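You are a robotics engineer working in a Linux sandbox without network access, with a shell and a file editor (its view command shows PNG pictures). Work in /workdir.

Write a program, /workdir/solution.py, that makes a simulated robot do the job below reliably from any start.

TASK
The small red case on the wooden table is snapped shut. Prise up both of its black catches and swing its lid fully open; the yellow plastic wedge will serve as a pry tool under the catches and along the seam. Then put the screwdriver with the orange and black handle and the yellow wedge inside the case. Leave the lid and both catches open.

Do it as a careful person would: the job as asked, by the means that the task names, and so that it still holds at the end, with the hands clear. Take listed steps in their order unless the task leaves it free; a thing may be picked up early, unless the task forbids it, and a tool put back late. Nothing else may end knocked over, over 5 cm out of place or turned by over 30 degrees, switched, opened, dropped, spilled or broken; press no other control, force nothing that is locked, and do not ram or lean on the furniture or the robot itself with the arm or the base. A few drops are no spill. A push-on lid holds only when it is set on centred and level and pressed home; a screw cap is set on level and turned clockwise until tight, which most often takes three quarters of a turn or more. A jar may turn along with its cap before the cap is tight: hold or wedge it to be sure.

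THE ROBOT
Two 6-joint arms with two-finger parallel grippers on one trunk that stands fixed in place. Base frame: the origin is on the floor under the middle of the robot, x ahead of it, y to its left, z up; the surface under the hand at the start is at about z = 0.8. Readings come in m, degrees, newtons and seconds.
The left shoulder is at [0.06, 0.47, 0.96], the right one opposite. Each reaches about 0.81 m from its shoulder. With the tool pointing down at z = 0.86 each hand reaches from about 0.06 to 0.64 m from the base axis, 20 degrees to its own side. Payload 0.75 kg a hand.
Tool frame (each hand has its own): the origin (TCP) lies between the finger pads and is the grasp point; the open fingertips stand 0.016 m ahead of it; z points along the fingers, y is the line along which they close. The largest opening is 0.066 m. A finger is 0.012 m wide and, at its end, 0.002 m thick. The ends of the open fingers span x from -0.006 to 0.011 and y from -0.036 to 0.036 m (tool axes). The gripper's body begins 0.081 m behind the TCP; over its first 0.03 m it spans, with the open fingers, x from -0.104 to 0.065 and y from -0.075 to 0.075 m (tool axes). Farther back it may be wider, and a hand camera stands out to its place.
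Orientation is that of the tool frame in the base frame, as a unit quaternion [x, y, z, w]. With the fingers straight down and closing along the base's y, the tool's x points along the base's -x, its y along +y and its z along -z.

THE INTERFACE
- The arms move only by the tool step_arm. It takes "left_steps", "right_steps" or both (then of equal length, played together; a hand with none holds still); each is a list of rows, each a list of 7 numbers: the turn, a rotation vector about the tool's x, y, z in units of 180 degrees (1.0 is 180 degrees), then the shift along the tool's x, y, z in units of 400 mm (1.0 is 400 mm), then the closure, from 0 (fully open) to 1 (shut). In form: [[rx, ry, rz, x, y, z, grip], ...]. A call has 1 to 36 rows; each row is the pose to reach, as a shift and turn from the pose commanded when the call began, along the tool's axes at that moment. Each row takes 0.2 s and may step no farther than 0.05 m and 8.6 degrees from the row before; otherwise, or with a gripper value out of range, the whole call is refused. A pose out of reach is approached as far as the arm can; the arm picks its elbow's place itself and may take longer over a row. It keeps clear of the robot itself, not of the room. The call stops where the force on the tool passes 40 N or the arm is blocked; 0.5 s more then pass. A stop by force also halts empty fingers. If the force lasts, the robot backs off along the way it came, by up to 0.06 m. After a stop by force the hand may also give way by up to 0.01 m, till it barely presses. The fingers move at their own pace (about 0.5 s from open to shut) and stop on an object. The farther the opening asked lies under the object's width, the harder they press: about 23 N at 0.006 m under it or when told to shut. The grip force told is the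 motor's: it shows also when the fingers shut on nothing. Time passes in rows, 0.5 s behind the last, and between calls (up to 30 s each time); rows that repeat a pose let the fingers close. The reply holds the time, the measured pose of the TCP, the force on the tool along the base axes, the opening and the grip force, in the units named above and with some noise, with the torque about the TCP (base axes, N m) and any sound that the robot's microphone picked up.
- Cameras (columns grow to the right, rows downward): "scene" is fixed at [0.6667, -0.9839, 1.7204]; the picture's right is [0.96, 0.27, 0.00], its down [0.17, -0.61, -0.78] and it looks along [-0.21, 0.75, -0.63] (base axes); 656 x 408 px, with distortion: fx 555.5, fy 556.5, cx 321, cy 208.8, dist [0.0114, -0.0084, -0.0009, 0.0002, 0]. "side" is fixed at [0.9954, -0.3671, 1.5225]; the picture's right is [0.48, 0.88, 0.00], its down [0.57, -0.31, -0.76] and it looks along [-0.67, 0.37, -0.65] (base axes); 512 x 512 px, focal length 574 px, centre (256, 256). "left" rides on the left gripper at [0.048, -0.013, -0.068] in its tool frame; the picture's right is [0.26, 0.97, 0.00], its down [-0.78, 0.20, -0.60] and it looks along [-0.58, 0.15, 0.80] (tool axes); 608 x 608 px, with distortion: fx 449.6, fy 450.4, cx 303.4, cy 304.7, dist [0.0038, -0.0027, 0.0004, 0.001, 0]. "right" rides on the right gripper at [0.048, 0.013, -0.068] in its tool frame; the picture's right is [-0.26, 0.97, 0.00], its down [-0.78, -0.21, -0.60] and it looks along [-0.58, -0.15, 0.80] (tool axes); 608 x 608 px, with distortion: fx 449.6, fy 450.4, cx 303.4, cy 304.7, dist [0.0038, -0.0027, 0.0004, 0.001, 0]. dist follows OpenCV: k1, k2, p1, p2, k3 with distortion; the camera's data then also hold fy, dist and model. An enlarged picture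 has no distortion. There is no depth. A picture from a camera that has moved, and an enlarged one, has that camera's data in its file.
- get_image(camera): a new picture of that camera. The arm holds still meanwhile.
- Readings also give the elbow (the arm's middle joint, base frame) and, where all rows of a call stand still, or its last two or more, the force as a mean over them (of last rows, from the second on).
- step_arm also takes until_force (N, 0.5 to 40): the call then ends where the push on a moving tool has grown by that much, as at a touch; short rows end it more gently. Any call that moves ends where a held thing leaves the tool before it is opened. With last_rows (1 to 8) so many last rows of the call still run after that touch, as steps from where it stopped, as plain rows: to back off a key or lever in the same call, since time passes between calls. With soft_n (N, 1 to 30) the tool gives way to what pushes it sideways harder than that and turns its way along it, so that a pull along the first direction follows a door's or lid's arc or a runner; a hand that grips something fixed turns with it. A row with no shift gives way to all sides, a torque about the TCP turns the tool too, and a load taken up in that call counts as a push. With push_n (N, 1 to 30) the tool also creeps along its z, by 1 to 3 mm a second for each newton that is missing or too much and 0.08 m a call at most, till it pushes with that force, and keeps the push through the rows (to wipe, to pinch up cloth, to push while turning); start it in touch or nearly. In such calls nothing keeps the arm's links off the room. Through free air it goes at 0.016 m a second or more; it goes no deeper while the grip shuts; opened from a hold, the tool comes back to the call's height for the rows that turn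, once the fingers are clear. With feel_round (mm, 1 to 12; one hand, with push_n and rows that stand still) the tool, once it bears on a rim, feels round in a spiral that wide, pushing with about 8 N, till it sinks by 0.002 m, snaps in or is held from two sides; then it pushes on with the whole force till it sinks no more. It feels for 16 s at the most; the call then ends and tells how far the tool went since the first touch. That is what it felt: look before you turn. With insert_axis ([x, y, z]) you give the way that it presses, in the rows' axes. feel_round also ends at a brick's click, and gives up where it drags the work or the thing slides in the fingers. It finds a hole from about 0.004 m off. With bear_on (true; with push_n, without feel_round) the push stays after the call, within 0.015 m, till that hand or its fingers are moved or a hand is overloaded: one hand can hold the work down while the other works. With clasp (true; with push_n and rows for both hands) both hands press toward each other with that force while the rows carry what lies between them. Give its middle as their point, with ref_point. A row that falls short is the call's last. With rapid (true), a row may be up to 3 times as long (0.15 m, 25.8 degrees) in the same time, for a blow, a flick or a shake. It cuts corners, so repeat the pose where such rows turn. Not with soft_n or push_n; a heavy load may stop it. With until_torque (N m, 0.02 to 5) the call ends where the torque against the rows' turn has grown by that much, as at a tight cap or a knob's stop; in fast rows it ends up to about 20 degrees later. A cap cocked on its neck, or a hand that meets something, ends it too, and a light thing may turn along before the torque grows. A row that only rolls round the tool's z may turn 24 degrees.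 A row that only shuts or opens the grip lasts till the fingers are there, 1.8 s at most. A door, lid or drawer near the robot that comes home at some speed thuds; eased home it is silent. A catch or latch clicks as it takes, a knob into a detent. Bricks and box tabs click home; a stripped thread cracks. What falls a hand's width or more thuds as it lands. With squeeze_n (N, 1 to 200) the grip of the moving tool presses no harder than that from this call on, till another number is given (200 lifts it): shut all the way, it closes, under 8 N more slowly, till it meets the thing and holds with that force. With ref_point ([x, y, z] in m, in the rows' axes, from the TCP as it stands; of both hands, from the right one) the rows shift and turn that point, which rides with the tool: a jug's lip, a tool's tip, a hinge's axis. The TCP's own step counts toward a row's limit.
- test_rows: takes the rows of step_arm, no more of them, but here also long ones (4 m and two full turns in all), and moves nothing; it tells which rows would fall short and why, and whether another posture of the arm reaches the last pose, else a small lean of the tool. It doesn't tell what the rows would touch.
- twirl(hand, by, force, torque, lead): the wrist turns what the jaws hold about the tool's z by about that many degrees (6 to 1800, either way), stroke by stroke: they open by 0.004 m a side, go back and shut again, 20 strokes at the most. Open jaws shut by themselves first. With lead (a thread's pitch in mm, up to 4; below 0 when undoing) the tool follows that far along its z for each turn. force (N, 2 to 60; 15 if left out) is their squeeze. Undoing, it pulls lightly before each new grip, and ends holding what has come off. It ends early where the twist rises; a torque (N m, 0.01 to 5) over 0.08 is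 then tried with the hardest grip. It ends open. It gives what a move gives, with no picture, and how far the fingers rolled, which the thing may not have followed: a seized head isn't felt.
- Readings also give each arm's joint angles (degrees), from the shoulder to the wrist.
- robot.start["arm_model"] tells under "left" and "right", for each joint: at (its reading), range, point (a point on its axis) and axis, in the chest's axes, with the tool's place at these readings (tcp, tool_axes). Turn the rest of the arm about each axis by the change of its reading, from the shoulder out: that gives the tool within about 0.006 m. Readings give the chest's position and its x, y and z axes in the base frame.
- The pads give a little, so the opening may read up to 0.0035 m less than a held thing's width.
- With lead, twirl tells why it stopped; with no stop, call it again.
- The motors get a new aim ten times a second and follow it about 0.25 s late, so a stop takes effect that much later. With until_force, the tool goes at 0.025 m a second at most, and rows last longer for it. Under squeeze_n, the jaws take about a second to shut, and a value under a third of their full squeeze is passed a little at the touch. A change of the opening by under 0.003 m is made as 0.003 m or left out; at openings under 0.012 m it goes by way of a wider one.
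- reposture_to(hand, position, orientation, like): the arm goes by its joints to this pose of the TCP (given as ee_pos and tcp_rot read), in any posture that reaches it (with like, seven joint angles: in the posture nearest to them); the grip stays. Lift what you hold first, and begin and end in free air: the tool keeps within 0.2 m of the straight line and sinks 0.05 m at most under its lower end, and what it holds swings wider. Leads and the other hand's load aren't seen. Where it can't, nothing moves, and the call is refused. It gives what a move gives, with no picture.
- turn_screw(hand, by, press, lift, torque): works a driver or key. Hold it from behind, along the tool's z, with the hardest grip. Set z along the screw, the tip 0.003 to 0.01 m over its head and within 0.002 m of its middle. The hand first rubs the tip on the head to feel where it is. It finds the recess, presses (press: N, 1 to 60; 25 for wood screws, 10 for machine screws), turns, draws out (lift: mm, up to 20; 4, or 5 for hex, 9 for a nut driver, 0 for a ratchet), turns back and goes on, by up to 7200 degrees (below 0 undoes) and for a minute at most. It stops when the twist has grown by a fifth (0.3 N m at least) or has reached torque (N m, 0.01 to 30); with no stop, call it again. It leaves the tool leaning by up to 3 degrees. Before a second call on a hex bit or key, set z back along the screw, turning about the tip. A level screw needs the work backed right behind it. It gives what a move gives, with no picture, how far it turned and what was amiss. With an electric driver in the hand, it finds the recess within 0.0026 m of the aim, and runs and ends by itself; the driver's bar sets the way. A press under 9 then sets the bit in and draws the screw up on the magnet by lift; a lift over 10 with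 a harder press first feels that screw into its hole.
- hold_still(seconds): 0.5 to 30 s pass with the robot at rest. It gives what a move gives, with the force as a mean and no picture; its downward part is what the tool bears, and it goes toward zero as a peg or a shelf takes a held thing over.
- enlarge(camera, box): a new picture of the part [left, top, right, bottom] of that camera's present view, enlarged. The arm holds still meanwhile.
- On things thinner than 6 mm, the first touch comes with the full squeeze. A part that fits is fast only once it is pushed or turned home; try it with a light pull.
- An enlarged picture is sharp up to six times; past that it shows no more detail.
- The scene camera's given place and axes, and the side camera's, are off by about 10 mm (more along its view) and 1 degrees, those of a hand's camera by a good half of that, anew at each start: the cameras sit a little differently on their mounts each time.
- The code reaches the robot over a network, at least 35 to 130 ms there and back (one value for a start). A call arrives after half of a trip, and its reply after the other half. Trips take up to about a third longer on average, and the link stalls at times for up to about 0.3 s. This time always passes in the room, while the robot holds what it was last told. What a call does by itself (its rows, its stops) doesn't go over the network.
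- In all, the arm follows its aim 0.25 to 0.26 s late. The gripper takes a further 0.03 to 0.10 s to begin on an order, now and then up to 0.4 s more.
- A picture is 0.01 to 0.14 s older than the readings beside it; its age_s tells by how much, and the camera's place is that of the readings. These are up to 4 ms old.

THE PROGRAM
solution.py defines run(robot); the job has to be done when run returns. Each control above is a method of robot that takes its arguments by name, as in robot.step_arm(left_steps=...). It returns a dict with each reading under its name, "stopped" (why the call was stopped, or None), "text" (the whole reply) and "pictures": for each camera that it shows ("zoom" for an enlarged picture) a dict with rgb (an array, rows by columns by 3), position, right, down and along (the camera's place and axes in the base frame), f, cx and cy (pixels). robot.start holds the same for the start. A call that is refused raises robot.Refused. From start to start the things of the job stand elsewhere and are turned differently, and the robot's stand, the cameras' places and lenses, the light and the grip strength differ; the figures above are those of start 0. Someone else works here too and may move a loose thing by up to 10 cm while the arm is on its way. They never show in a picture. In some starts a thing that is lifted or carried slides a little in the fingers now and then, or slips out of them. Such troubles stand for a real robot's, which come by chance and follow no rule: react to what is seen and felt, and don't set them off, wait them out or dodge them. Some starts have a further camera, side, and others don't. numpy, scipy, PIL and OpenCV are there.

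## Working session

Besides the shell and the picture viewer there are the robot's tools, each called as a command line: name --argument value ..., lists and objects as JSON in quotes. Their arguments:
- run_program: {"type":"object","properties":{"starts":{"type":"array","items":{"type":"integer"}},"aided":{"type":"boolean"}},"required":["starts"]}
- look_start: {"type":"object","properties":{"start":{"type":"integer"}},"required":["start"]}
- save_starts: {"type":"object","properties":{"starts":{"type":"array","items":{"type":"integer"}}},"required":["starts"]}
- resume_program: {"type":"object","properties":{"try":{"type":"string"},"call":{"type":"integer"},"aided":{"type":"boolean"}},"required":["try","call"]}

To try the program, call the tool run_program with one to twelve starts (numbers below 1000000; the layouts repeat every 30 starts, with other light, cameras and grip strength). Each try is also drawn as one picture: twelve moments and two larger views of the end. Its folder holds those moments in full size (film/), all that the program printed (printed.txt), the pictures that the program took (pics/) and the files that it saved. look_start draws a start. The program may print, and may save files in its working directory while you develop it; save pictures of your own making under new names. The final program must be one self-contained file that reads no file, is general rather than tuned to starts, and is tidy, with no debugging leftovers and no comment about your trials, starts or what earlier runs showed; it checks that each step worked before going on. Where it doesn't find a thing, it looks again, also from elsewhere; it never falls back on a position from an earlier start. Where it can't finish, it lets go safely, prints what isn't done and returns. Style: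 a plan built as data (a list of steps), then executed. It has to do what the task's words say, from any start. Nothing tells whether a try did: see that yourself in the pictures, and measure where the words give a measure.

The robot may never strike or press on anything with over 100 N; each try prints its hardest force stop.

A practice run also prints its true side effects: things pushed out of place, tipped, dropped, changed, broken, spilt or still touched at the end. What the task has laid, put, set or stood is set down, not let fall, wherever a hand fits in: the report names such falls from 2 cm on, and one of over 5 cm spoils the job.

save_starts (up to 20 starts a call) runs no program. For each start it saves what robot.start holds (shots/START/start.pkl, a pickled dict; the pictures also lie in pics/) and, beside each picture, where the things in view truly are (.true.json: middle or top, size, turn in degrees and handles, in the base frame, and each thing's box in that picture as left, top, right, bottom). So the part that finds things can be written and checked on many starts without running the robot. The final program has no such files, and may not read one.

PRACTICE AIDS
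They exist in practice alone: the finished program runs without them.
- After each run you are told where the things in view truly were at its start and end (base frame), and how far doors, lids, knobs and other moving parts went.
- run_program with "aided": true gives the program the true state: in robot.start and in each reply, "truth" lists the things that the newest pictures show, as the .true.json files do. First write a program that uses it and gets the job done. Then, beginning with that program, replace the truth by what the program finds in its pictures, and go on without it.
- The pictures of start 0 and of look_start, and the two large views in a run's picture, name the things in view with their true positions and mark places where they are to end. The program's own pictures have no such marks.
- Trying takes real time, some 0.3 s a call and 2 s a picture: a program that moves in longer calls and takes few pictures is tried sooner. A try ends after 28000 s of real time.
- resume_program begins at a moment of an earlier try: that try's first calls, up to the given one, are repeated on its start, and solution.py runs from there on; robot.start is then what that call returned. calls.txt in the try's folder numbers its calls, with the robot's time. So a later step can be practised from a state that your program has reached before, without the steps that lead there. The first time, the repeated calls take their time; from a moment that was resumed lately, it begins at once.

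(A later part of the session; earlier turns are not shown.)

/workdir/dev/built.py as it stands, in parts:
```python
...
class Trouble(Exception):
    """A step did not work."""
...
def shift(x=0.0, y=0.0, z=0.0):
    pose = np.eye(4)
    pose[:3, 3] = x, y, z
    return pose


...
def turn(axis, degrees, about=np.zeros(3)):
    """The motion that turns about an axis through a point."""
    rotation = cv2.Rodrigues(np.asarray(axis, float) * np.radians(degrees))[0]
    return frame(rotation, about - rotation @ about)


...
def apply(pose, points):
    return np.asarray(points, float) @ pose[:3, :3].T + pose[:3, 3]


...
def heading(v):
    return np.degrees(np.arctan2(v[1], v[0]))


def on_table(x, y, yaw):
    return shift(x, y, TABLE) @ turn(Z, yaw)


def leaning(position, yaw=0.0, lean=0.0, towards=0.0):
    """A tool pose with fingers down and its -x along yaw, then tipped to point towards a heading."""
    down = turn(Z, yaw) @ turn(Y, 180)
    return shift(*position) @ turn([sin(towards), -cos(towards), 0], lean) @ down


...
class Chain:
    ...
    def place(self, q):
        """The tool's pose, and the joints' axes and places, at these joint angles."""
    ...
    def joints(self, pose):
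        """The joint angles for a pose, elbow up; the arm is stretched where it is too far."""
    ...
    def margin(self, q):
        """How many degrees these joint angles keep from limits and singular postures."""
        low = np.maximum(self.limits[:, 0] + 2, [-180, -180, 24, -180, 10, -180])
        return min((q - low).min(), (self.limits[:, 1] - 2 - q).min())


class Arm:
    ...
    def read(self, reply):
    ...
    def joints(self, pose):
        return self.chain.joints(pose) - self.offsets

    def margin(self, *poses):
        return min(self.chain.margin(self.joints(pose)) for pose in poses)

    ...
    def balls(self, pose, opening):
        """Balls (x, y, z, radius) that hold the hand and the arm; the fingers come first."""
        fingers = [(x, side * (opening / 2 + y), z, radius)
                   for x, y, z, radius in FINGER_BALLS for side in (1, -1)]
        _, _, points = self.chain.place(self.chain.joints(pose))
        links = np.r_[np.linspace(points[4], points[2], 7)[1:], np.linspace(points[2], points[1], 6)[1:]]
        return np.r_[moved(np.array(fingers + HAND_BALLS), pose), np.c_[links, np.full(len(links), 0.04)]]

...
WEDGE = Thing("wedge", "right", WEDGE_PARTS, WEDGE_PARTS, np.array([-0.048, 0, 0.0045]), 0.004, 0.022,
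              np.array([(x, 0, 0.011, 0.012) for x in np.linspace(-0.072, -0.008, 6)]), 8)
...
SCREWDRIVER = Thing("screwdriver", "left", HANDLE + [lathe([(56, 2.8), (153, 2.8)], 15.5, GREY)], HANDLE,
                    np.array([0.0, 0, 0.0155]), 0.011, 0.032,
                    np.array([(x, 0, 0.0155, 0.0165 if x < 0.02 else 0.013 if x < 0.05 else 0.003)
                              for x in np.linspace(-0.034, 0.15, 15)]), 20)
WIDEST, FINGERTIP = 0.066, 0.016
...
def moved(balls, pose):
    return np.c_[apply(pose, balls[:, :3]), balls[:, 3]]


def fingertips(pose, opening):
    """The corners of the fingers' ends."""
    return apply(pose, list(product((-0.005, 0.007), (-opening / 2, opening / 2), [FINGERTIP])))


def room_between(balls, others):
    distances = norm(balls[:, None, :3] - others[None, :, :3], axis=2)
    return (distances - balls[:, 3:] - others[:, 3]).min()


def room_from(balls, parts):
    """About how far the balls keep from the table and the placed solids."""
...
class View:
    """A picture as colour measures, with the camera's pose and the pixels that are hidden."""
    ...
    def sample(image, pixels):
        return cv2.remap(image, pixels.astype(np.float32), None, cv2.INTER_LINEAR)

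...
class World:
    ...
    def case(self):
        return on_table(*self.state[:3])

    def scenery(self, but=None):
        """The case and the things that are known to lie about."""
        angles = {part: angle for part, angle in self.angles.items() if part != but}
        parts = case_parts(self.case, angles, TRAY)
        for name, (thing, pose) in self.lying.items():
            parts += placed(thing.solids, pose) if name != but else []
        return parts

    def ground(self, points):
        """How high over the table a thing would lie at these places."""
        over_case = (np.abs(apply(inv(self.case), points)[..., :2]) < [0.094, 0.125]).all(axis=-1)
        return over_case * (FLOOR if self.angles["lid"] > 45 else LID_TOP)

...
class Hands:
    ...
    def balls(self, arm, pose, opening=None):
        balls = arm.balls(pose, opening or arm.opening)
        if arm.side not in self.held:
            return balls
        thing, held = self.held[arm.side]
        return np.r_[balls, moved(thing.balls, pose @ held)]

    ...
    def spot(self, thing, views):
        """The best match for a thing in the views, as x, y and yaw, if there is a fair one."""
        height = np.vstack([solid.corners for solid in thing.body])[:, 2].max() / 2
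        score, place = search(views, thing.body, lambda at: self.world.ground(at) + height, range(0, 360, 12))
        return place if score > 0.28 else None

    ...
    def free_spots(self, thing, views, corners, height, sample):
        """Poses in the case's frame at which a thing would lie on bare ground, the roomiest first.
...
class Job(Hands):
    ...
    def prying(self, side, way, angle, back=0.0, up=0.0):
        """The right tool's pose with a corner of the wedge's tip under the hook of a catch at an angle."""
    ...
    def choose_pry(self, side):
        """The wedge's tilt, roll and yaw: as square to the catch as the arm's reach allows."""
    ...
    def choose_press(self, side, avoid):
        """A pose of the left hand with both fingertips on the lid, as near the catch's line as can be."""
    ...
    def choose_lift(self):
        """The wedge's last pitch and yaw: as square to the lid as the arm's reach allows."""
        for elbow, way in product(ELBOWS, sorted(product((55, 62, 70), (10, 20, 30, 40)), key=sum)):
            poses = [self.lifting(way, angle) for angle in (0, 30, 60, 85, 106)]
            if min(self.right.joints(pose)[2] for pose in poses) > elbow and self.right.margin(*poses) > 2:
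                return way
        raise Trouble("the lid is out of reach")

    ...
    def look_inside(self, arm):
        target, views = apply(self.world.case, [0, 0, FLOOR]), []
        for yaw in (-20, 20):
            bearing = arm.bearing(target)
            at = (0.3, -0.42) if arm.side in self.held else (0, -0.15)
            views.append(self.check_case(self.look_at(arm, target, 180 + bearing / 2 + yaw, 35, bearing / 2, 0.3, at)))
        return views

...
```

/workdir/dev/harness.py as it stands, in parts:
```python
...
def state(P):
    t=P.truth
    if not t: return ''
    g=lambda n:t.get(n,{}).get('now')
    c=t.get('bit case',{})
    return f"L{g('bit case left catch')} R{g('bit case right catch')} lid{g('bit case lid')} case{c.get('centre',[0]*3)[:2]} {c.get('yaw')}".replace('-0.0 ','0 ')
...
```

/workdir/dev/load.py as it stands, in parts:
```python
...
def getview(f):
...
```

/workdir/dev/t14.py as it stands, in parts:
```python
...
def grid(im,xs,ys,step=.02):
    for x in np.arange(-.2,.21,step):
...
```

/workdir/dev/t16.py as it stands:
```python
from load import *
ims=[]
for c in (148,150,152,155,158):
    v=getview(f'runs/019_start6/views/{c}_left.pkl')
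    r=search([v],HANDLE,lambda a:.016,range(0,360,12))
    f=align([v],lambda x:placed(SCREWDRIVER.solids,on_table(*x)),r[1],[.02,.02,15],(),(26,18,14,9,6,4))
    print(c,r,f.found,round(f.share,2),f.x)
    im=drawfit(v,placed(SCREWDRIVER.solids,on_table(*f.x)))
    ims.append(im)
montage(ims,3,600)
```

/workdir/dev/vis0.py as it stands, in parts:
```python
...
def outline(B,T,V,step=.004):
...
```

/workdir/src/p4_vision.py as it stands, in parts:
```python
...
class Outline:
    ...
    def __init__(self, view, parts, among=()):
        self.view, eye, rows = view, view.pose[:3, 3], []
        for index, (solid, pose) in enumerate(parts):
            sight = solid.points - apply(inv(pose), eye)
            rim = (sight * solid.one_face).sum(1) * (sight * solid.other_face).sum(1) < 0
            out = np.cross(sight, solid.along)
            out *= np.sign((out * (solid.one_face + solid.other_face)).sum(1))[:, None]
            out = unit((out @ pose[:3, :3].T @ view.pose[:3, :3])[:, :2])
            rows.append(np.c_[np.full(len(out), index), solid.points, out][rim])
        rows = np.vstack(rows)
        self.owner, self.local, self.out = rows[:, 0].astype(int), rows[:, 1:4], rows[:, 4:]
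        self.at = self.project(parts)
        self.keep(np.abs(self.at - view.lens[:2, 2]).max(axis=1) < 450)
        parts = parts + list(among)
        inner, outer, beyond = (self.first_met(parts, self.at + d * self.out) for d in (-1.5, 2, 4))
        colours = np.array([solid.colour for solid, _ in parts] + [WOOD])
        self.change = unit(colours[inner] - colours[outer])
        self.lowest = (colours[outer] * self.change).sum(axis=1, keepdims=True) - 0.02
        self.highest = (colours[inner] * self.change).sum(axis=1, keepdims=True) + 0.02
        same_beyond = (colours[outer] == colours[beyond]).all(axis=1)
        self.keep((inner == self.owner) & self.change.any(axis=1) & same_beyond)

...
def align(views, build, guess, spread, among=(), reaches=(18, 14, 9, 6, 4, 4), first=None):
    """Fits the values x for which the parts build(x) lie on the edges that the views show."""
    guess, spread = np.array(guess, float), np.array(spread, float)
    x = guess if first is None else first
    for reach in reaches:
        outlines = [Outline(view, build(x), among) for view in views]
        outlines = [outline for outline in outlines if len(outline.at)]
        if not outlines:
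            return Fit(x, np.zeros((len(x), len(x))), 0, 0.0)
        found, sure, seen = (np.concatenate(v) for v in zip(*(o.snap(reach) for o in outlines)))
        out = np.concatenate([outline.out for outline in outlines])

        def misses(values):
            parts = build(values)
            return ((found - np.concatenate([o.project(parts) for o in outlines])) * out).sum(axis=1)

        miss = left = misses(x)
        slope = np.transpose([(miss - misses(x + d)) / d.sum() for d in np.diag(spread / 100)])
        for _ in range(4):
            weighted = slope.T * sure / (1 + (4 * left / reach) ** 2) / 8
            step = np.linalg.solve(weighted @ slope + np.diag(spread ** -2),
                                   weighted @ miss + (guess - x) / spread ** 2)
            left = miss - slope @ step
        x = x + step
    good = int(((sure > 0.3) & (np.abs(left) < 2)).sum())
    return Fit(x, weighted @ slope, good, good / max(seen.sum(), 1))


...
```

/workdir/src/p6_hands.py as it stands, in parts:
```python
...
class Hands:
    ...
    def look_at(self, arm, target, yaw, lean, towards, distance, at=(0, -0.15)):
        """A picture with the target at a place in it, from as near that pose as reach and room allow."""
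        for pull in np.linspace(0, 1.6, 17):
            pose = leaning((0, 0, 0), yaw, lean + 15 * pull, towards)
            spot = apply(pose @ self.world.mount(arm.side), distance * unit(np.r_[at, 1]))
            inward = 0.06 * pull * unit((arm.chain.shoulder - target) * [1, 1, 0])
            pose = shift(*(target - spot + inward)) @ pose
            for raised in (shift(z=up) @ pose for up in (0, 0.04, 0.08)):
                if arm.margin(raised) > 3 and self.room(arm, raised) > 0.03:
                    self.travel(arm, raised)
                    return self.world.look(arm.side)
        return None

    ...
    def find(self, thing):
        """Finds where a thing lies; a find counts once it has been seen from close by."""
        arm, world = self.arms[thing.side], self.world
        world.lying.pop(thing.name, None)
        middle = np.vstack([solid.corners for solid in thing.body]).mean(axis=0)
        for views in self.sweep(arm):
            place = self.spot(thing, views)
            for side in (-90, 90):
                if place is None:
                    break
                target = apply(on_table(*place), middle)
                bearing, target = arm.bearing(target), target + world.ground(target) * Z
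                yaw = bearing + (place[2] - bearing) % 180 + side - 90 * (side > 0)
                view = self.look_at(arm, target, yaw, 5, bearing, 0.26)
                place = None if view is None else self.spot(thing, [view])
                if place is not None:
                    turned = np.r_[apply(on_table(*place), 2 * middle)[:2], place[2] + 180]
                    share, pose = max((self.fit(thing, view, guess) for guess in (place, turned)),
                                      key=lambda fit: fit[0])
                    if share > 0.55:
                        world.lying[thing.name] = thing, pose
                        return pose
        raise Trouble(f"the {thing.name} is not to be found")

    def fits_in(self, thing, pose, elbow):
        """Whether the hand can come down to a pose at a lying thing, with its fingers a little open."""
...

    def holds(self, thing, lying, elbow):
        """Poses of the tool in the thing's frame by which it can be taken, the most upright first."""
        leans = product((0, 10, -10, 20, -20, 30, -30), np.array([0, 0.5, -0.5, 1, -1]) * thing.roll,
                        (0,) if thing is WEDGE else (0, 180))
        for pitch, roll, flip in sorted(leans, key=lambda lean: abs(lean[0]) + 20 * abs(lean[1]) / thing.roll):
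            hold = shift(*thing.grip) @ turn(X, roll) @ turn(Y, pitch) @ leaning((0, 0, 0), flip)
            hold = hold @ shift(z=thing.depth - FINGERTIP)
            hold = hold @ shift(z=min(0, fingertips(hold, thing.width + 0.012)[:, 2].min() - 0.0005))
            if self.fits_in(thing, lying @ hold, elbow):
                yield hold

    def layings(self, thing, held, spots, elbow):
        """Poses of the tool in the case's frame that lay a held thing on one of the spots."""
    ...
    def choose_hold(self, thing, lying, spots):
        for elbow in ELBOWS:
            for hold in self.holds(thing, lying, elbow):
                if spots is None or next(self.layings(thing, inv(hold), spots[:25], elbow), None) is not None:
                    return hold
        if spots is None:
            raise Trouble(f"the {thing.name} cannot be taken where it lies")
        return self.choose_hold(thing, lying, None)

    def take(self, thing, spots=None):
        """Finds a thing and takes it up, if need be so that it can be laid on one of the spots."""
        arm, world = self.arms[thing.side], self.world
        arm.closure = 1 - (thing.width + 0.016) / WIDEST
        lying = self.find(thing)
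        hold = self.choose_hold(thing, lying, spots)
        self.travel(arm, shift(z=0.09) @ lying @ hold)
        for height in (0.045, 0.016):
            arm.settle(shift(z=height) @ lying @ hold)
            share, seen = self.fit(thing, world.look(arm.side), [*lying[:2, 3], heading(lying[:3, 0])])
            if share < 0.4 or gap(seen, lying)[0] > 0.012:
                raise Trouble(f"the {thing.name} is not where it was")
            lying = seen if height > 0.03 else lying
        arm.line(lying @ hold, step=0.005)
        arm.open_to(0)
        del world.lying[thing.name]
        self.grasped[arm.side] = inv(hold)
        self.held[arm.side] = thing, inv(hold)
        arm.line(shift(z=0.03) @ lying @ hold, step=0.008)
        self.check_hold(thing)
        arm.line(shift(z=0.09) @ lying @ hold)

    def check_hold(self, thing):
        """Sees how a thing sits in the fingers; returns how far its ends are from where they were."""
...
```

```bash
cd /workdir; python - <<'E'
import re
def sub(f,a,b):
    s=open(f).read(); assert s.count(a)==1,(f,a,s.count(a)); open(f,'w').write(s.replace(a,b))
f='src/p4_vision.py'
sub(f,'''            rows.append(np.c_[np.full(len(out), index), solid.points, out][rim])
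        rows = np.vstack(rows)
        self.owner, self.local, self.out = rows[:, 0].astype(int), rows[:, 1:4], rows[:, 4:]
''','''            rows.append(np.c_[np.full(len(out), index), solid.points, out, norm(sight, axis=1)][rim])
        rows = np.vstack(rows)
        self.owner, self.local, self.out = rows[:, 0].astype(int), rows[:, 1:4], rows[:, 4:6]
        self.slack = np.maximum(2, 0.0014 * view.lens[0, 0] / rows[:, 6])
''')
sub(f,'''    good = int(((sure > 0.3) & (np.abs(left) < 2)).sum())
''','''    slack = np.concatenate([outline.slack for outline in outlines])
    good = int(((sure > 0.3) & (np.abs(left) < slack)).sum())
''')
f='src/p6_hands.py'
sub(f,'''        for pull in np.linspace(0, 1.6, 17):
            pose = leaning((0, 0, 0), yaw, lean + 15 * pull, towards)
''','''        for pull, twist in product(np.linspace(0, 1.6, 17), (0, 14, -14)):
            pose = leaning((0, 0, 0), yaw + twist, lean + 15 * pull, towards)
''')
sub(f,'''            for side in (-90, 90):
                if place is None:
                    break
                target = apply(on_table(*place), middle)
                bearing, target = arm.bearing(target), target + world.ground(target) * Z
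                yaw = bearing + (place[2] - bearing) % 180 + side - 90 * (side > 0)
                view = self.look_at(arm, target, yaw, 5, bearing, 0.26)
''','''            for least in (90, -90):
                if place is None:
                    break
                target = apply(on_table(*place), middle)
                yaw = least + (place[2] - least) % 180
                view = self.look_at(arm, target + world.ground(target) * Z, yaw, 5, arm.bearing(target), 0.26)
''')
sub(f,'''        leans = product((0, 10, -10, 20, -20, 30, -30), np.array([0, 0.5, -0.5, 1, -1]) * thing.roll,
                        (0,) if thing is WEDGE else (0, 180))
        for pitch, roll, flip in sorted(leans, key=lambda lean: abs(lean[0]) + 20 * abs(lean[1]) / thing.roll):
            hold = shift(*thing.grip) @ turn(X, roll) @ turn(Y, pitch) @ leaning((0, 0, 0), flip)
            hold = hold @ shift(z=thing.depth - FINGERTIP)
            hold = hold @ shift(z=min(0, fingertips(hold, thing.width + 0.012)[:, 2].min() - 0.0005))
            if self.fits_in(thing, lying @ hold, elbow):
                yield hold
''','''        leans = product((0, 10, -10, 20, -20, 30, -30), np.array([0, 0.5, -0.5, 1, -1]) * thing.roll,
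                        *(((0,), (0, 11, -11)) if thing is WEDGE else ((0, 180), (0,))))
        for pitch, roll, flip, twist in sorted(leans, key=lambda v: np.abs(v) @ [1, 20 / thing.roll, 0, 0.5]):
            hold = shift(*thing.grip) @ turn(X, roll) @ turn(Y, pitch) @ leaning((0, 0, 0), flip)
            hold = hold @ shift(z=thing.depth - FINGERTIP)
            hold = hold @ shift(z=min(0, fingertips(hold, thing.width + 0.012)[:, 2].min() - 0.0005))
            taking = turn(Z, twist, thing.grip) @ hold
            if self.fits_in(thing, lying @ taking, elbow):
                yield taking, inv(hold)
''')
sub(f,'''        """Poses of the tool in the thing's frame by which it can be taken, the most upright first."""
''','''        """The tool's poses at a thing, the most upright first, each with the thing's pose in the tool.

        Where the wrist does not turn far enough, the closing fingers are left to turn the thing.
        """
''')
sub(f,'''            for hold in self.holds(thing, lying, elbow):
                if spots is None or next(self.layings(thing, inv(hold), spots[:25], elbow), None) is not None:
                    return hold
''','''            for hold, held in self.holds(thing, lying, elbow):
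                if spots is None or next(self.layings(thing, held, spots[:25], elbow), None) is not None:
                    return hold, held
''')
sub(f,"        hold = self.choose_hold(thing, lying, spots)\n","        hold, held = self.choose_hold(thing, lying, spots)\n")
sub(f,'''        self.grasped[arm.side] = inv(hold)
        self.held[arm.side] = thing, inv(hold)
''','''        self.grasped[arm.side] = held
        self.held[arm.side] = thing, held
''')
E
python dev/t16.py
cat > dev/plan.py <<'E'
from load import *
import types
def truth(i):
    T=json.load(open(f'shots/{i}/pics/000_scene.true.json')); T=T if isinstance(T,list) else T['things']
    return {t['name']:t for t in T}
def mk(i):
    st=pickle.load(open(f'shots/{i}/start.pkl','rb')); J=Job(types.SimpleNamespace(start=st)); d=truth(i)
    J.world.state[:3]=d['bit case']['centre'][0]-.0017,d['bit case']['centre'][1],0
    w=[v for k,v in d.items() if 'wedge' in k][0]; s=d['cross screwdriver']
    W=on_table(*w['centre'][:2],w['yaw'])@shift(.04); S=on_table(*s['centre'][:2],s['yaw'])@shift(-.052)
    J.world.lying={'wedge':(WEDGE,W),'screwdriver':(SCREWDRIVER,S)}
    return J,W,S
def desc(T):
    z=T[:3,2]; return f"lean{np.degrees(np.arccos(-z[2])):.0f}"
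vs=[getview(f'runs/019_start6/views/{c}_left.pkl') for c in (140,142)]
H=types.SimpleNamespace(world=types.SimpleNamespace(case=on_table(*vs[0].d['state'][:3])))
E
python - <<'E'
import pickle,json
T=json.load(open('/workdir/shots/6/pics/000_scene.true.json')); T=T if isinstance(T,list) else T['things']
for t in T:
    if 'wedge' in t['name'] or 'screwd' in t['name']: print(t)
E
grep -h "search\|take\|fit#" runs/017_start6/out.txt runs/013_start6/out.txt | grep -i "wedge\|search" | head
```

```text
148 (np.float32(0.53168666), array([  0.276,   0.22 , 336.   ])) 94 0.69 [  0.276   0.221 343.801]
150 (np.float32(0.4318746), array([  0.276,   0.22 , 168.   ])) 33 0.57 [  0.275   0.222 161.382]
152 (np.float32(0.6850837), array([  0.27 ,   0.223, 348.   ])) 110 0.74 [  0.272   0.222 344.48 ]
155 (np.float32(0.48043045), array([  0.273,   0.22 , 168.   ])) 18 0.3 [  0.275   0.22  163.93 ]
158 (np.float32(0.66470516), array([  0.267,   0.223, 348.   ])) 93 0.77 [  0.273   0.222 344.713]
{'name': 'cross screwdriver', 'centre': [0.327, 0.207, 0.815], 'size': [0.204, 0.034, 0.031], 'yaw': -16.0, 'tilt': 0, 'foot_top_z': [0.8, 0.831], 'handles': [[0.273, 0.223, 0.815]], 'box': [306, 157, 383, 204]}
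{'name': 'tile wedge', 'centre': [0.327, -0.179, 0.807], 'size': [0.08, 0.022, 0.014], 'yaw': 116.0, 'tilt': 0, 'foot_top_z': [0.8, 0.814], 'box': [255, 317, 270, 368]}
    fit#3 check_wedge right@49 found 61 share 0.85 x [-0.003 -0.     0.002  1.329  0.679]
    fit#10 check_wedge right@74 found 48 share 0.77 x [-0.002 -0.     0.001  1.399  0.482]
    search ['scene', 'right', 'left', 'side'] 1 0.69 [0.455 0.02  0.   ]
== step 3 ('take_wedge',) at call 31, real 100s
    search ['scene', 'side'] 1 0.8 [  0.306  -0.143 120.   ]
    search ['right'] 1 0.84 [  0.312  -0.143 110.   ]
    fit#20 check_wedge right@46 found 72 share 0.92 x [ 0.001  0.    -0.001 -0.178  0.437]
    fit#22 check_wedge right@51 found 69 share 0.91 x [-0.003 -0.001  0.002  1.001 -0.012]
    fit#24 check_wedge right@77 found 54 share 0.89 x [-0.    -0.     0.001  2.249  1.121]
```

```bash
cd /workdir; cat > dev/t18.py <<'E'
from plan import *
import sys
SP={th.name:Hands.free_spots(H,th,vs,INSIDE,FLOOR,INSIDE) for th in (SCREWDRIVER,)}
def p(T): return (round(T[0,3]*1000),round(T[1,3]*1000),round(heading(T[:3,0])))
print([p(s) for s in SP['screwdriver']])
for i in range(20):
    J,W,S=mk(i); out=[i]; t=time.time(); w=J.world
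    try:
        hold,held=J.choose_hold(WEDGE,W,None); out+=['W',desc(W@hold),round(J.right.joints(W@hold)[2]),round(gap(hold,inv(held))[1])]
        del w.lying['wedge']; J.held['right']=WEDGE,held
        for side in ('right','left'):
            way=J.choose_pry(side); ready=J.prying(side,way,0,.03,.025); arc=[J.prying(side,way,a) for a in (0,20,50,80)]
            h=J.choose_press(side,np.vstack([J.balls(J.right,q) for q in [ready]+arc])); out+=[way,round(J.right.joints(arc[0])[2]),p(inv(w.case)@h)[:2]]
        out+=[J.choose_lift()]
        w.angles.update(WIDE_OPEN)
        hold,held=J.choose_hold(SCREWDRIVER,S,SP['screwdriver']); out+=['S',desc(S@hold),round(J.left.joints(S@hold)[2])]
        del w.lying['screwdriver']
        pose=next(q for some,e in product((SP['screwdriver'][:25],SP['screwdriver'][25:]),ELBOWS) for q in J.layings(SCREWDRIVER,held,some,e))
        out+=[p(pose@held),desc(pose),round(J.left.joints(w.case@pose)[2]),round(np.degrees(np.arcsin((pose@held)[2,0])))]
    except (Trouble,StopIteration) as e: out+=['!!',e]
    print(*out,f'{time.time()-t:.1f}s')
E
python dev/t18.py
```

```text
[(50, 61, -80), (50, -59, 80), (56, 61, -90), (44, -65, 80), (50, -65, 80), (56, -59, 80), (56, -53, 80), (56, -65, 80), (56, -41, 80), (56, -47, 80), (56, 49, -80), (56, 55, -80), (56, 61, -80), (56, 43, -80), (26, -65, 70), (56, -65, 90), (50, -65, 90), (56, 37, -80), (50, 55, -80), (56, -59, 90), (32, -65, 70), (44, 61, -80), (56, 55, -90), (-52, 61, -100), (-52, 67, -100), (-58, 61, -100), (-58, 67, -100), (-58, 55, -100), (-58, 49, -100), (32, 67, -70), (50, 67, -90), (56, 67, -90), (62, -59, 100), (62, -65, 100), (62, 67, -100), (62, 61, -100), (56, -53, 90), (50, 61, -90), (32, -59, 70), (62, -47, 90), (62, -35, 90), (62, -41, 90), (62, -53, 90), (62, 61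, -90), (62, 67, -90), (62, 55, -90), (8, -71, 60), (26, -71, 70), (32, -71, 70), (56, -59, 120), (62, -35, 100), (32, 61, -70), (50, -71, 110), (44, -35, -150), (26, -59, 70), (62, -53, 100), (56, -65, 100), (50, -65, 110), (44, 85, -150), (56, -59, 100), (44, -71, 110), (44, -65, 110), (62, 61, -110), (-28, 67, -50), (-28, 73, -50), (20, -71, 70), (56, -53, 120), (-22, 73, -60), (56, -71, 120), (62, -71, 100), (44, -77, 150), (20, -65, 70), (44, 79, -150), (-16, 61, -60), (62, -41, 100), (50, -65, 120), (44, -83, 150), (-22, 67, -60), (56, -65, 120), (44, -29, -150), (-34, 73, -50), (14, -71, 60), (14, -65, 60), (14, 73, -60)]
0 W lean0 96 0 (25, 0, 0) 79 (13, -10) (25, 25, 0) 61 (37, 90) (62, 20) S lean36 74 (60, -42, 80) lean45 38 0 8.3s
1 W lean0 101 11 (25, 0, 0) 83 (33, -10) (25, 20, 0) 59 (20, 89) (62, 10) S lean14 95 (58, 62, -80) lean22 61 0 1.0s
2 W lean10 59 0 (25, 10, 0) 60 (33, -30) (30, 45, 0) 59 (36, 87) (62, 30) S lean10 96 (58, 62, -80) lean31 68 0 1.2s
3 W lean0 111 0 (25, 0, 0) 96 (13, -10) (25, 5, 0) 58 (37, 110) (55, 10) S lean20 101 (58, 62, -80) lean36 63 0 2.7s
4 W lean0 113 0 (25, 0, 0) 106 (30, 29) !! the left hand finds no place to hold the case down 1.2s
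5 W lean0 76 0 (25, 0, 0) 70 (37, -30) (25, 35, 0) 62 (39, 87) (70, 20) S lean0 91 (54, 62, -80) lean15 58 0 0.4s
6 W lean0 110 0 (25, 0, 0) 80 (17, -30) (25, 25, 0) 61 (39, 87) (70, 10) S lean10 119 (48, 62, -80) lean25 58 0 0.7s
7 W lean0 115 0 (25, 0, 0) 94 (17, -30) (25, 10, 0) 58 (40, 89) (55, 10) S lean10 124 (54, 62, -80) lean25 58 0 0.5s
8 W lean0 100 0 (25, 0, 0) 80 (17, -30) (25, 25, 0) 61 (39, 87) (70, 10) S lean10 83 (48, 62, -80) lean25 58 0 0.7s
9 W lean0 77 0 (25, 0, 0) 89 (33, -10) (25, 15, 0) 60 (40, 89) (55, 10) S lean10 97 (48, 62, -80) lean18 57 0 1.0s
10 W lean0 83 0 (25, 0, 0) 70 (37, -30) (25, 35, 0) 63 (39, 87) (70, 20) S lean0 83 (54, 62, -80) lean15 57 0 0.4s
11 W lean0 108 0 (25, 0, 0) 64 (33, -10) (25, 40, 0) 62 (37, 90) (70, 30) S lean10 65 (58, 62, -80) lean31 63 0 1.0s
12 W lean0 111 0 (25, 0, 0) 77 (17, -30) (25, 30, 0) 64 (39, 87) (62, 20) S lean10 93 (54, 62, -80) lean25 60 0 0.5s
13 W lean4 60 0 (25, 0, 0) 75 (13, 10) (25, 30, 0) 63 (37, 90) (70, 10) S lean20 80 (58, 62, -80) lean36 63 0 2.6s
14 W lean0 78 0 (25, 0, 0) 77 (17, -30) (25, 30, 0) 64 (39, 87) (62, 20) S lean10 120 (54, 62, -80) lean25 59 0 0.5s
15 W lean0 119 0 (25, 0, 0) 83 (33, -10) (25, 20, 0) 59 (20, 89) (62, 10) S lean10 74 (58, 62, -80) lean31 68 0 1.2s
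16 W lean4 68 0 (25, 0, 0) 81 (30, 9) (25, 25, 0) 64 (17, 90) (70, 20) S lean30 60 !!  3.6s
17 W lean0 72 0 (25, 0, 0) 79 (17, -30) (25, 25, 0) 59 (39, 87) (62, 20) S lean10 104 (54, 62, -80) lean25 58 0 0.4s
18 W lean0 123 0 (25, 0, 0) 78 (13, 10) (25, 25, 0) 60 (37, 110) (70, 20) S lean20 108 (58, 62, -80) lean36 61 0 2.7s
19 W lean0 121 0 (25, 0, 0) 105 (33, -10) (25, 0, 0) 64 (40, 89) (55, 10) S lean10 78 (58, 62, -80) lean31 59 0 1.0s
```

```bash
cd /workdir; cat > dev/ed.py <<'E'
def sub(f,a,b):
    import glob
    f=glob.glob(f'/workdir/src/{f}*.py')[0]
    s=open(f).read(); assert s.count(a)==1,(f,a,s.count(a)); open(f,'w').write(s.replace(a,b))
E
cat > dev/t19.py <<'E'
from plan import *
J,W,S=mk(4); w=J.world
hold,held=J.choose_hold(WEDGE,W,None); del w.lying['wedge']; J.held['right']=WEDGE,held
side='left'; way=J.choose_pry(side); print(way)
ready=J.prying(side,way,0,.03,.025); arc=[J.prying(side,way,a) for a in (0,20,50,80)]
avoid=np.vstack([J.balls(J.right,q) for q in [ready]+arc]); arm=J.left; R=[]
for x,y,lean,tow,flip in product(np.linspace(-0.045, 0.075, 7), np.linspace(-0.1, 0.1, 11), (15, 28, 40,50),range(-140, -20, 20), (0, 180)):
    tips = np.array([x, y]) + np.outer([1, -1], [sin(tow), -cos(tow)]) * 0.034
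    if (np.abs(tips) > [0.082, 0.114]).any(): continue
    pose = w.case@leaning((x, y, LID_TOP + 0.003 * sin(lean)), tow + flip, lean, tow)@shift(z=-FINGERTIP)
    q=arm.joints(pose)
    if q[2]>27 and arm.chain.margin(q)>2:
        b=arm.balls(pose,WIDEST); R.append((round(room_between(b,avoid)*1000),round(room_from(b[6:],w.scenery())*1000),round(q[2]),round(x*1000),round(y*1000),lean,tow,flip))
for r in sorted(R)[::-1][:14]: print(r)
E
python dev/t19.py
```

```text
(25, 0, 0)
(20, 47, 50, 35, 100, 50, -100, 180)
(14, 52, 41, 35, 100, 40, -100, 180)
(12, 47, 58, 15, 100, 50, -100, 180)
(7, 53, 50, 35, 100, 50, -100, 0)
(6, 52, 51, 15, 100, 40, -100, 180)
(5, 47, 71, 35, 100, 50, -80, 180)
(5, 37, 43, 35, 80, 50, -100, 180)
(1, 36, 52, 15, 80, 50, -100, 180)
(0, 47, 65, -5, 100, 50, -100, 180)
(-2, 58, 41, 35, 100, 40, -100, 0)
(-2, 52, 58, 15, 100, 50, -100, 0)
(-3, 47, 77, 15, 100, 50, -80, 180)
(-4, 52, 59, -5, 100, 40, -100, 180)
(-4, 45, 30, 35, 80, 40, -100, 180)
```

```bash
cd /workdir; python - <<'E'
import sys; sys.path.insert(0,'dev')
from ed import sub
sub('p7','''        """The wedge's tilt, roll and yaw: as square to the catch as the arm's reach allows."""
        ways = sorted(product((25, 30, 35), range(0, 50, 5), (0, 10, 20)),
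                      key=lambda way: way[0] + way[1] + 0.7 * way[2])
        for elbow, way in product((55, 45, 35, 26), ways):
            poses = [self.prying(side, way, angle, 0.012) for angle in (0, 40, 80)]
            if self.right.joints(poses[0])[2] > elbow and self.right.margin(*poses) > 2:
                return way
        raise Trouble(f"the {side} catch is out of reach")
''','''        """The wedge's tilt, roll and yaw, as square to the catch as can be, and the left hand's pose."""
        arm = self.right
        ways = sorted(product((25, 30, 35), range(0, 50, 5), (0, 10, 20)),
                      key=lambda way: 2 * way[0] + way[1] + way[2])
        for elbow, way in product((55, 45, 35, 26), ways):
            poses = [self.prying(side, way, angle) for angle in (0, 20, 50, 80)]
            poses += [self.prying(side, way, 0, 0.012), self.prying(side, way, 0, 0.03, 0.025)]
            if arm.joints(poses[-2])[2] > elbow and arm.margin(*poses[:-1]) > 2:
                hold = self.choose_press(side, np.vstack([self.balls(arm, pose) for pose in poses]))
                if hold is not None:
                    return way, hold
        raise Trouble(f"the {side} catch is out of reach")
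''')
sub('p7','''        raise Trouble("the left hand finds no place to hold the case down")
''','''        return None
''')
sub('p7','''        way = self.choose_pry(side)
        ready = self.prying(side, way, 0, 0.03, 0.025)
        arc = [self.prying(side, way, a) for a in (0, 20, 50, 80)]
        hold = self.choose_press(side, np.vstack([self.balls(arm, pose) for pose in [ready] + arc]))
''','''        way, hold = self.choose_pry(side)
        ready = self.prying(side, way, 0, 0.03, 0.025)
''')
sub('p6','''        arm, scenery = self.arms[thing.side], self.world.scenery(thing.name)
        poses = shift(z=0.008) @ pose, shift(z=0.08) @ pose
        if min(arm.joints(p)[2] for p in poses) < elbow or arm.margin(*poses) < 3:
            return False
''','''        arm = self.arms[thing.side]
        poses = shift(z=0.008) @ pose, shift(z=0.08) @ pose
        if any(q[2] < elbow or arm.chain.margin(q) < 3 for q in map(arm.joints, poses)):
            return False
        scenery = self.world.scenery(thing.name)
''')
E
sed -n '/def free_spots/,$p' src/p6_hands.py | head -5
```

```text
    def free_spots(self, thing, views, corners, height, sample):
        """Poses in the case's frame at which a thing would lie on bare ground, the roomiest first.

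        The ground lies between two corners, and has about the colour of the sample's box.
        """
```

```bash
cd /workdir; python - <<'E'
import sys; sys.path.insert(0,'dev')
from ed import sub
sub('p6','''        places, spots = grid[::2, ::2].reshape(-1, 3), []
        for yaw in range(0, 360, 10):
            balls = moved(np.r_[thing.balls, fingers], turn(Z, yaw))
            cells = (places[:, None, :2] + balls[:, :2] - corners[0]) / cell + 1
            spare = (View.sample(room, cells) - balls[:, 3]).min(axis=1)
            spots += [(spare[i], shift(*places[i]) @ turn(Z, yaw)) for i in np.argsort(-spare)[:8]]
        return [spot for spare, spot in sorted(spots, key=lambda spot: -spot[0]) if spare > 0]
''','''        quarters = [part.reshape(-1, 3) for half in np.array_split(grid, 2) for part in np.array_split(half, 2, 1)]
        spots = []
        for places, yaw in product(quarters, range(0, 360, 10)):
            lying = turn(Z, yaw) @ shift(x=-thing.grip[0])
            balls = moved(np.r_[thing.balls, fingers], lying)
            cells = (places[:, None, :2] + balls[:, :2] - corners[0]) / cell + 1
            spare = (View.sample(room, cells) - balls[:, 3]).min(axis=1)
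            if spare.max() > 0:
                spots.append((spare.max(), shift(*places[spare.argmax()]) @ lying))
        return spots
''')
E
cat > dev/t20.py <<'E'
from plan import *
for th in (SCREWDRIVER,WEDGE):
    t=time.time(); sp=Hands.free_spots(H,th,vs,INSIDE,FLOOR,INSIDE); print(len(sp),time.time()-t)
    print([(round(s*1000,1).item(),*(apply(T,th.grip)[:2]*1000).round().astype(int).tolist(),round(heading(T[:3,0]))) for s,T in sorted(sp,key=lambda s:-s[0]) if th is SCREWDRIVER or T[1,3]<0][:50])
E
python dev/t20.py
```

```text
26 0.0731964111328125
[(10.0, 50, -62, 80), (9.9, 53, 58, -80), (8.5, 29, -65, 70), (8.1, 56, -62, 90), (8.1, 56, 61, -90), (6.9, -55, 58, -100), (5.5, 59, -62, 100), (4.7, 59, 61, -100), (4.5, 47, -68, 110), (3.5, 32, 67, -70), (3.0, 11, -71, 60), (2.5, 56, -59, 120), (2.4, -34, 76, -50), (2.1, 44, -35, -150), (2.1, -43, 82, -30), (2.1, 44, 82, -150), (1.5, 62, 61, -110), (1.4, 44, -80, 150), (1.1, -19, 67, -60), (1.0, -61, 58, -90), (0.7, 47, -20, -140), (0.7, -31, 82, -40), (0.5, -34, 70, -110), (0.2, -4, 70, -80), (0.1, -7, 64, -70), (0.0, 14, 73, -60)]
136 0.04214000701904297
[(22.3, 32, -68, 50), (22.1, 38, -62, -140), (21.2, 32, -68, 60), (21.2, 41, -56, -130), (21.1, 44, -53, -120), (21.0, 23, -77, 30), (20.9, 38, -68, -150), (20.5, 26, -74, 40), (19.4, 23, -80, 20), (19.4, 44, -68, 70), (19.4, 38, -74, -160), (19.4, 47, -53, -110), (18.4, 50, -68, 80), (18.4, 38, -80, -170), (17.6, 50, -53, -100), (17.3, 20, -83, 10), (17.0, 53, -53, -90), (16.9, 53, -53, -80), (16.4, 53, -71, 110), (16.3, 53, -68, 90), (16.3, 50, -53, -70), (15.6, 53, -68, 100), (15.6, 23, -83, 0), (15.0, 41, -83, 180), (15.0, 53, -74, 120), (14.6, 26, -83, -10), (14.3, 41, -86, 170), (13.4, 44, -86, 160), (13.4, 29, -80, -20), (13.3, 44, -59, -60), (13.3, 32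, -74, -30), (13.0, 41, -65, -50), (13.0, 35, -71, -40), (12.9, 44, -83, 150), (12.7, -1, -86, 180), (12.6, -1, -86, 0), (12.0, 50, -77, 130), (12.0, 47, -80, 140), (11.2, -1, -89, 10), (11.2, -7, -89, 170), (11.2, -1, -89, -170), (11.2, -7, -89, -10), (11.2, -1, -89, 20), (9.4, -1, -86, -160), (9.0, -31, -92, 160), (9.0, -25, -89, 30), (9.0, -46, -86, -20), (8.0, -1, -86, 40), (7.9, -34, -89, 150), (7.0, -49, -83, -30)]
```

```bash
cd /workdir; python - <<'E'
import sys; sys.path.insert(0,'dev')
from ed import sub
sub('p6','''ELBOWS = (50, 38, 27)       # how bent the elbow should stay: the straighter, the less exact
''','''# How bent the elbow should stay, as a straight arm is less exact, and how much room a laid thing should have.
ELBOWS = {50: 0.005, 38: 0.003, 27: 0.0}
''')
sub('p6','''        leans = [(0, 0), (0, 15), (0, -15), (0, 30), (0, -30)] if thing is SCREWDRIVER else sorted(
            product((0, 8, -8, 16, -16), (0, 10, -10, 20, -20)), key=norm)
        for spot, (pitch, roll) in product(spots, leans):
''','''        leans = product(*(((0,), (0, 15, -15, 30, -30)) if thing is SCREWDRIVER
                          else ((0, 8, -8, 16, -16), (0, 10, -10, 20, -20))))
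        options = [(norm(lean) / 8000 - min(room, 0.012), spot, lean)
                   for lean, (room, spot) in product(leans, spots) if room > ELBOWS[elbow]]
        for _, spot, (pitch, roll) in sorted(options, key=lambda option: option[0]):
''')
sub('p6','''                if spots is None or next(self.layings(thing, held, spots[:25], elbow), None) is not None:
''','''                if spots is None or next(self.layings(thing, held, spots, elbow), None) is not None:
''')
sub('p6','''        """Poses in the case's frame at which a thing would lie on bare ground, the roomiest first.
''','''        """Poses in the case's frame at which a thing would lie on bare ground, each after its room.
''')
sub('p6','''    def lay(self, thing, spots):
        """Lays the held thing on the first of the spots that the hand gets to."""
        arm, world = self.arms[thing.side], self.world
        for _ in range(3):
            held = self.held[arm.side][1]
            options = (pose for some, elbow in product((spots[:25], spots[25:]), ELBOWS)
                       for pose in self.layings(thing, held, some, elbow))
            pose = next(options, None)
''','''    def choose_laying(self, thing, spots):
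        held = self.held[thing.side][1]
        return next((pose for elbow in ELBOWS for pose in self.layings(thing, held, spots, elbow)), None)

    def lay(self, thing, spots):
        """Lays the held thing on the best of the spots that the hand gets to."""
        arm, world = self.arms[thing.side], self.world
        for _ in range(3):
            pose = self.choose_laying(thing, spots)
''')
sub('p6','''            view = self.look_at(arm, target, arm.bearing(target) + 180, 25, arm.bearing(target), 0.36)
''','''            view = self.look_at(arm, target, arm.bearing(target) + 160, 25, arm.bearing(target), 0.36)
''')
sub('p7','''BESIDE = np.array([[-0.08, 0.15], [0.16, 0.3]])
''','''BESIDE = {"left": np.array([[-0.18, 0.15], [0.14, 0.3]]), "right": np.array([[-0.18, -0.3], [0.1, -0.16]])}
''')
sub('p7','''    def clear_way(self):
''','''    def put_aside(self, thing):
        """Lays a thing on the bare table beside the case, where it is easy to take again."""
        arm, corners, views = self.arms[thing.side], BESIDE[thing.side], []
        for x in (-0.08, 0.04):
            target = apply(self.world.case, [x, corners[:, 1].mean(), 0])
            views.append(self.look_at(arm, target, 180, 25, 0, 0.34, (0, -0.4)))
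        spots = self.free_spots(thing, [view for view in views if view], corners, 0)
        if arm.side not in self.held:
            self.take(thing, spots)
        self.lay(thing, spots)

    def clear_way(self):
''')
sub('p7','''            target = apply(self.world.case, [0, 0.12, 0])
            views = [self.look_at(self.left, target, yaw, 25, yaw - 180, 0.36) for yaw in (100, 160)]
            spots = self.free_spots(SCREWDRIVER, [view for view in views if view], BESIDE, 0, IN_FRONT)
            if "left" not in self.held:
                self.take(SCREWDRIVER, spots)
            self.lay(SCREWDRIVER, spots)
''','''            self.put_aside(SCREWDRIVER)
''')
sub('p7','''IN_FRONT = np.array([[-0.15, -0.05], [-0.11, 0.05]])
''','')
sub('p7','''        spots = self.free_spots(thing, self.look_inside(arm), INSIDE, FLOOR, INSIDE)
        if arm.side in self.held:
            self.check_hold(thing)
        else:
            self.take(thing, spots)
''','''        spots = self.free_spots(thing, self.look_inside(arm), INSIDE, FLOOR)
        if arm.side in self.held:
            self.check_hold(thing)
        else:
            self.take(thing, spots)
        if self.choose_laying(thing, spots) is None:
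            self.put_aside(thing)
            self.take(thing, spots)
''')
E
grep -n "free_spots" -A22 src/p6_hands.py | sed -n 1,26p
```

```text
197:    def free_spots(self, thing, views, corners, height, sample):
198-        """Poses in the case's frame at which a thing would lie on bare ground, each after its room.
199-
200-        The ground lies between two corners, and has about the colour of the sample's box.
201-        """
202-        cell = 0.003
203-
204-        def seen(view, box):
205-            xs, ys = (np.arange(low, high, cell) for low, high in zip(*box))
206-            grid = np.stack(np.meshgrid(xs, ys, [height]), axis=-1)[:, :, 0]
207-            pixels = view.pixels(apply(self.world.case, grid))
208-            return View.sample(view.colour, pixels), View.sample(view.clear, pixels) > 0.99, grid
209-
210-        bare, covered = False, False
211-        for view in views:
212-            usual = np.median(seen(view, sample)[0], axis=(0, 1))
213-            colour, clear, grid = seen(view, corners)
214-            same = norm(colour - usual, axis=2) < 0.45 * norm(usual)
215-            bare, covered = bare | (clear & same), covered | (clear & ~same)
216-        room = cv2.distanceTransform(np.pad(bare & ~covered, 1).astype(np.uint8), cv2.DIST_L2, 5) * cell
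217-        fingers = [(thing.grip[0], way * (thing.width / 2 + 0.005), 0, 0.006) for way in (1, -1)]
218-        quarters = [part.reshape(-1, 3) for half in np.array_split(grid, 2) for part in np.array_split(half, 2, 1)]
219-        spots = []
```

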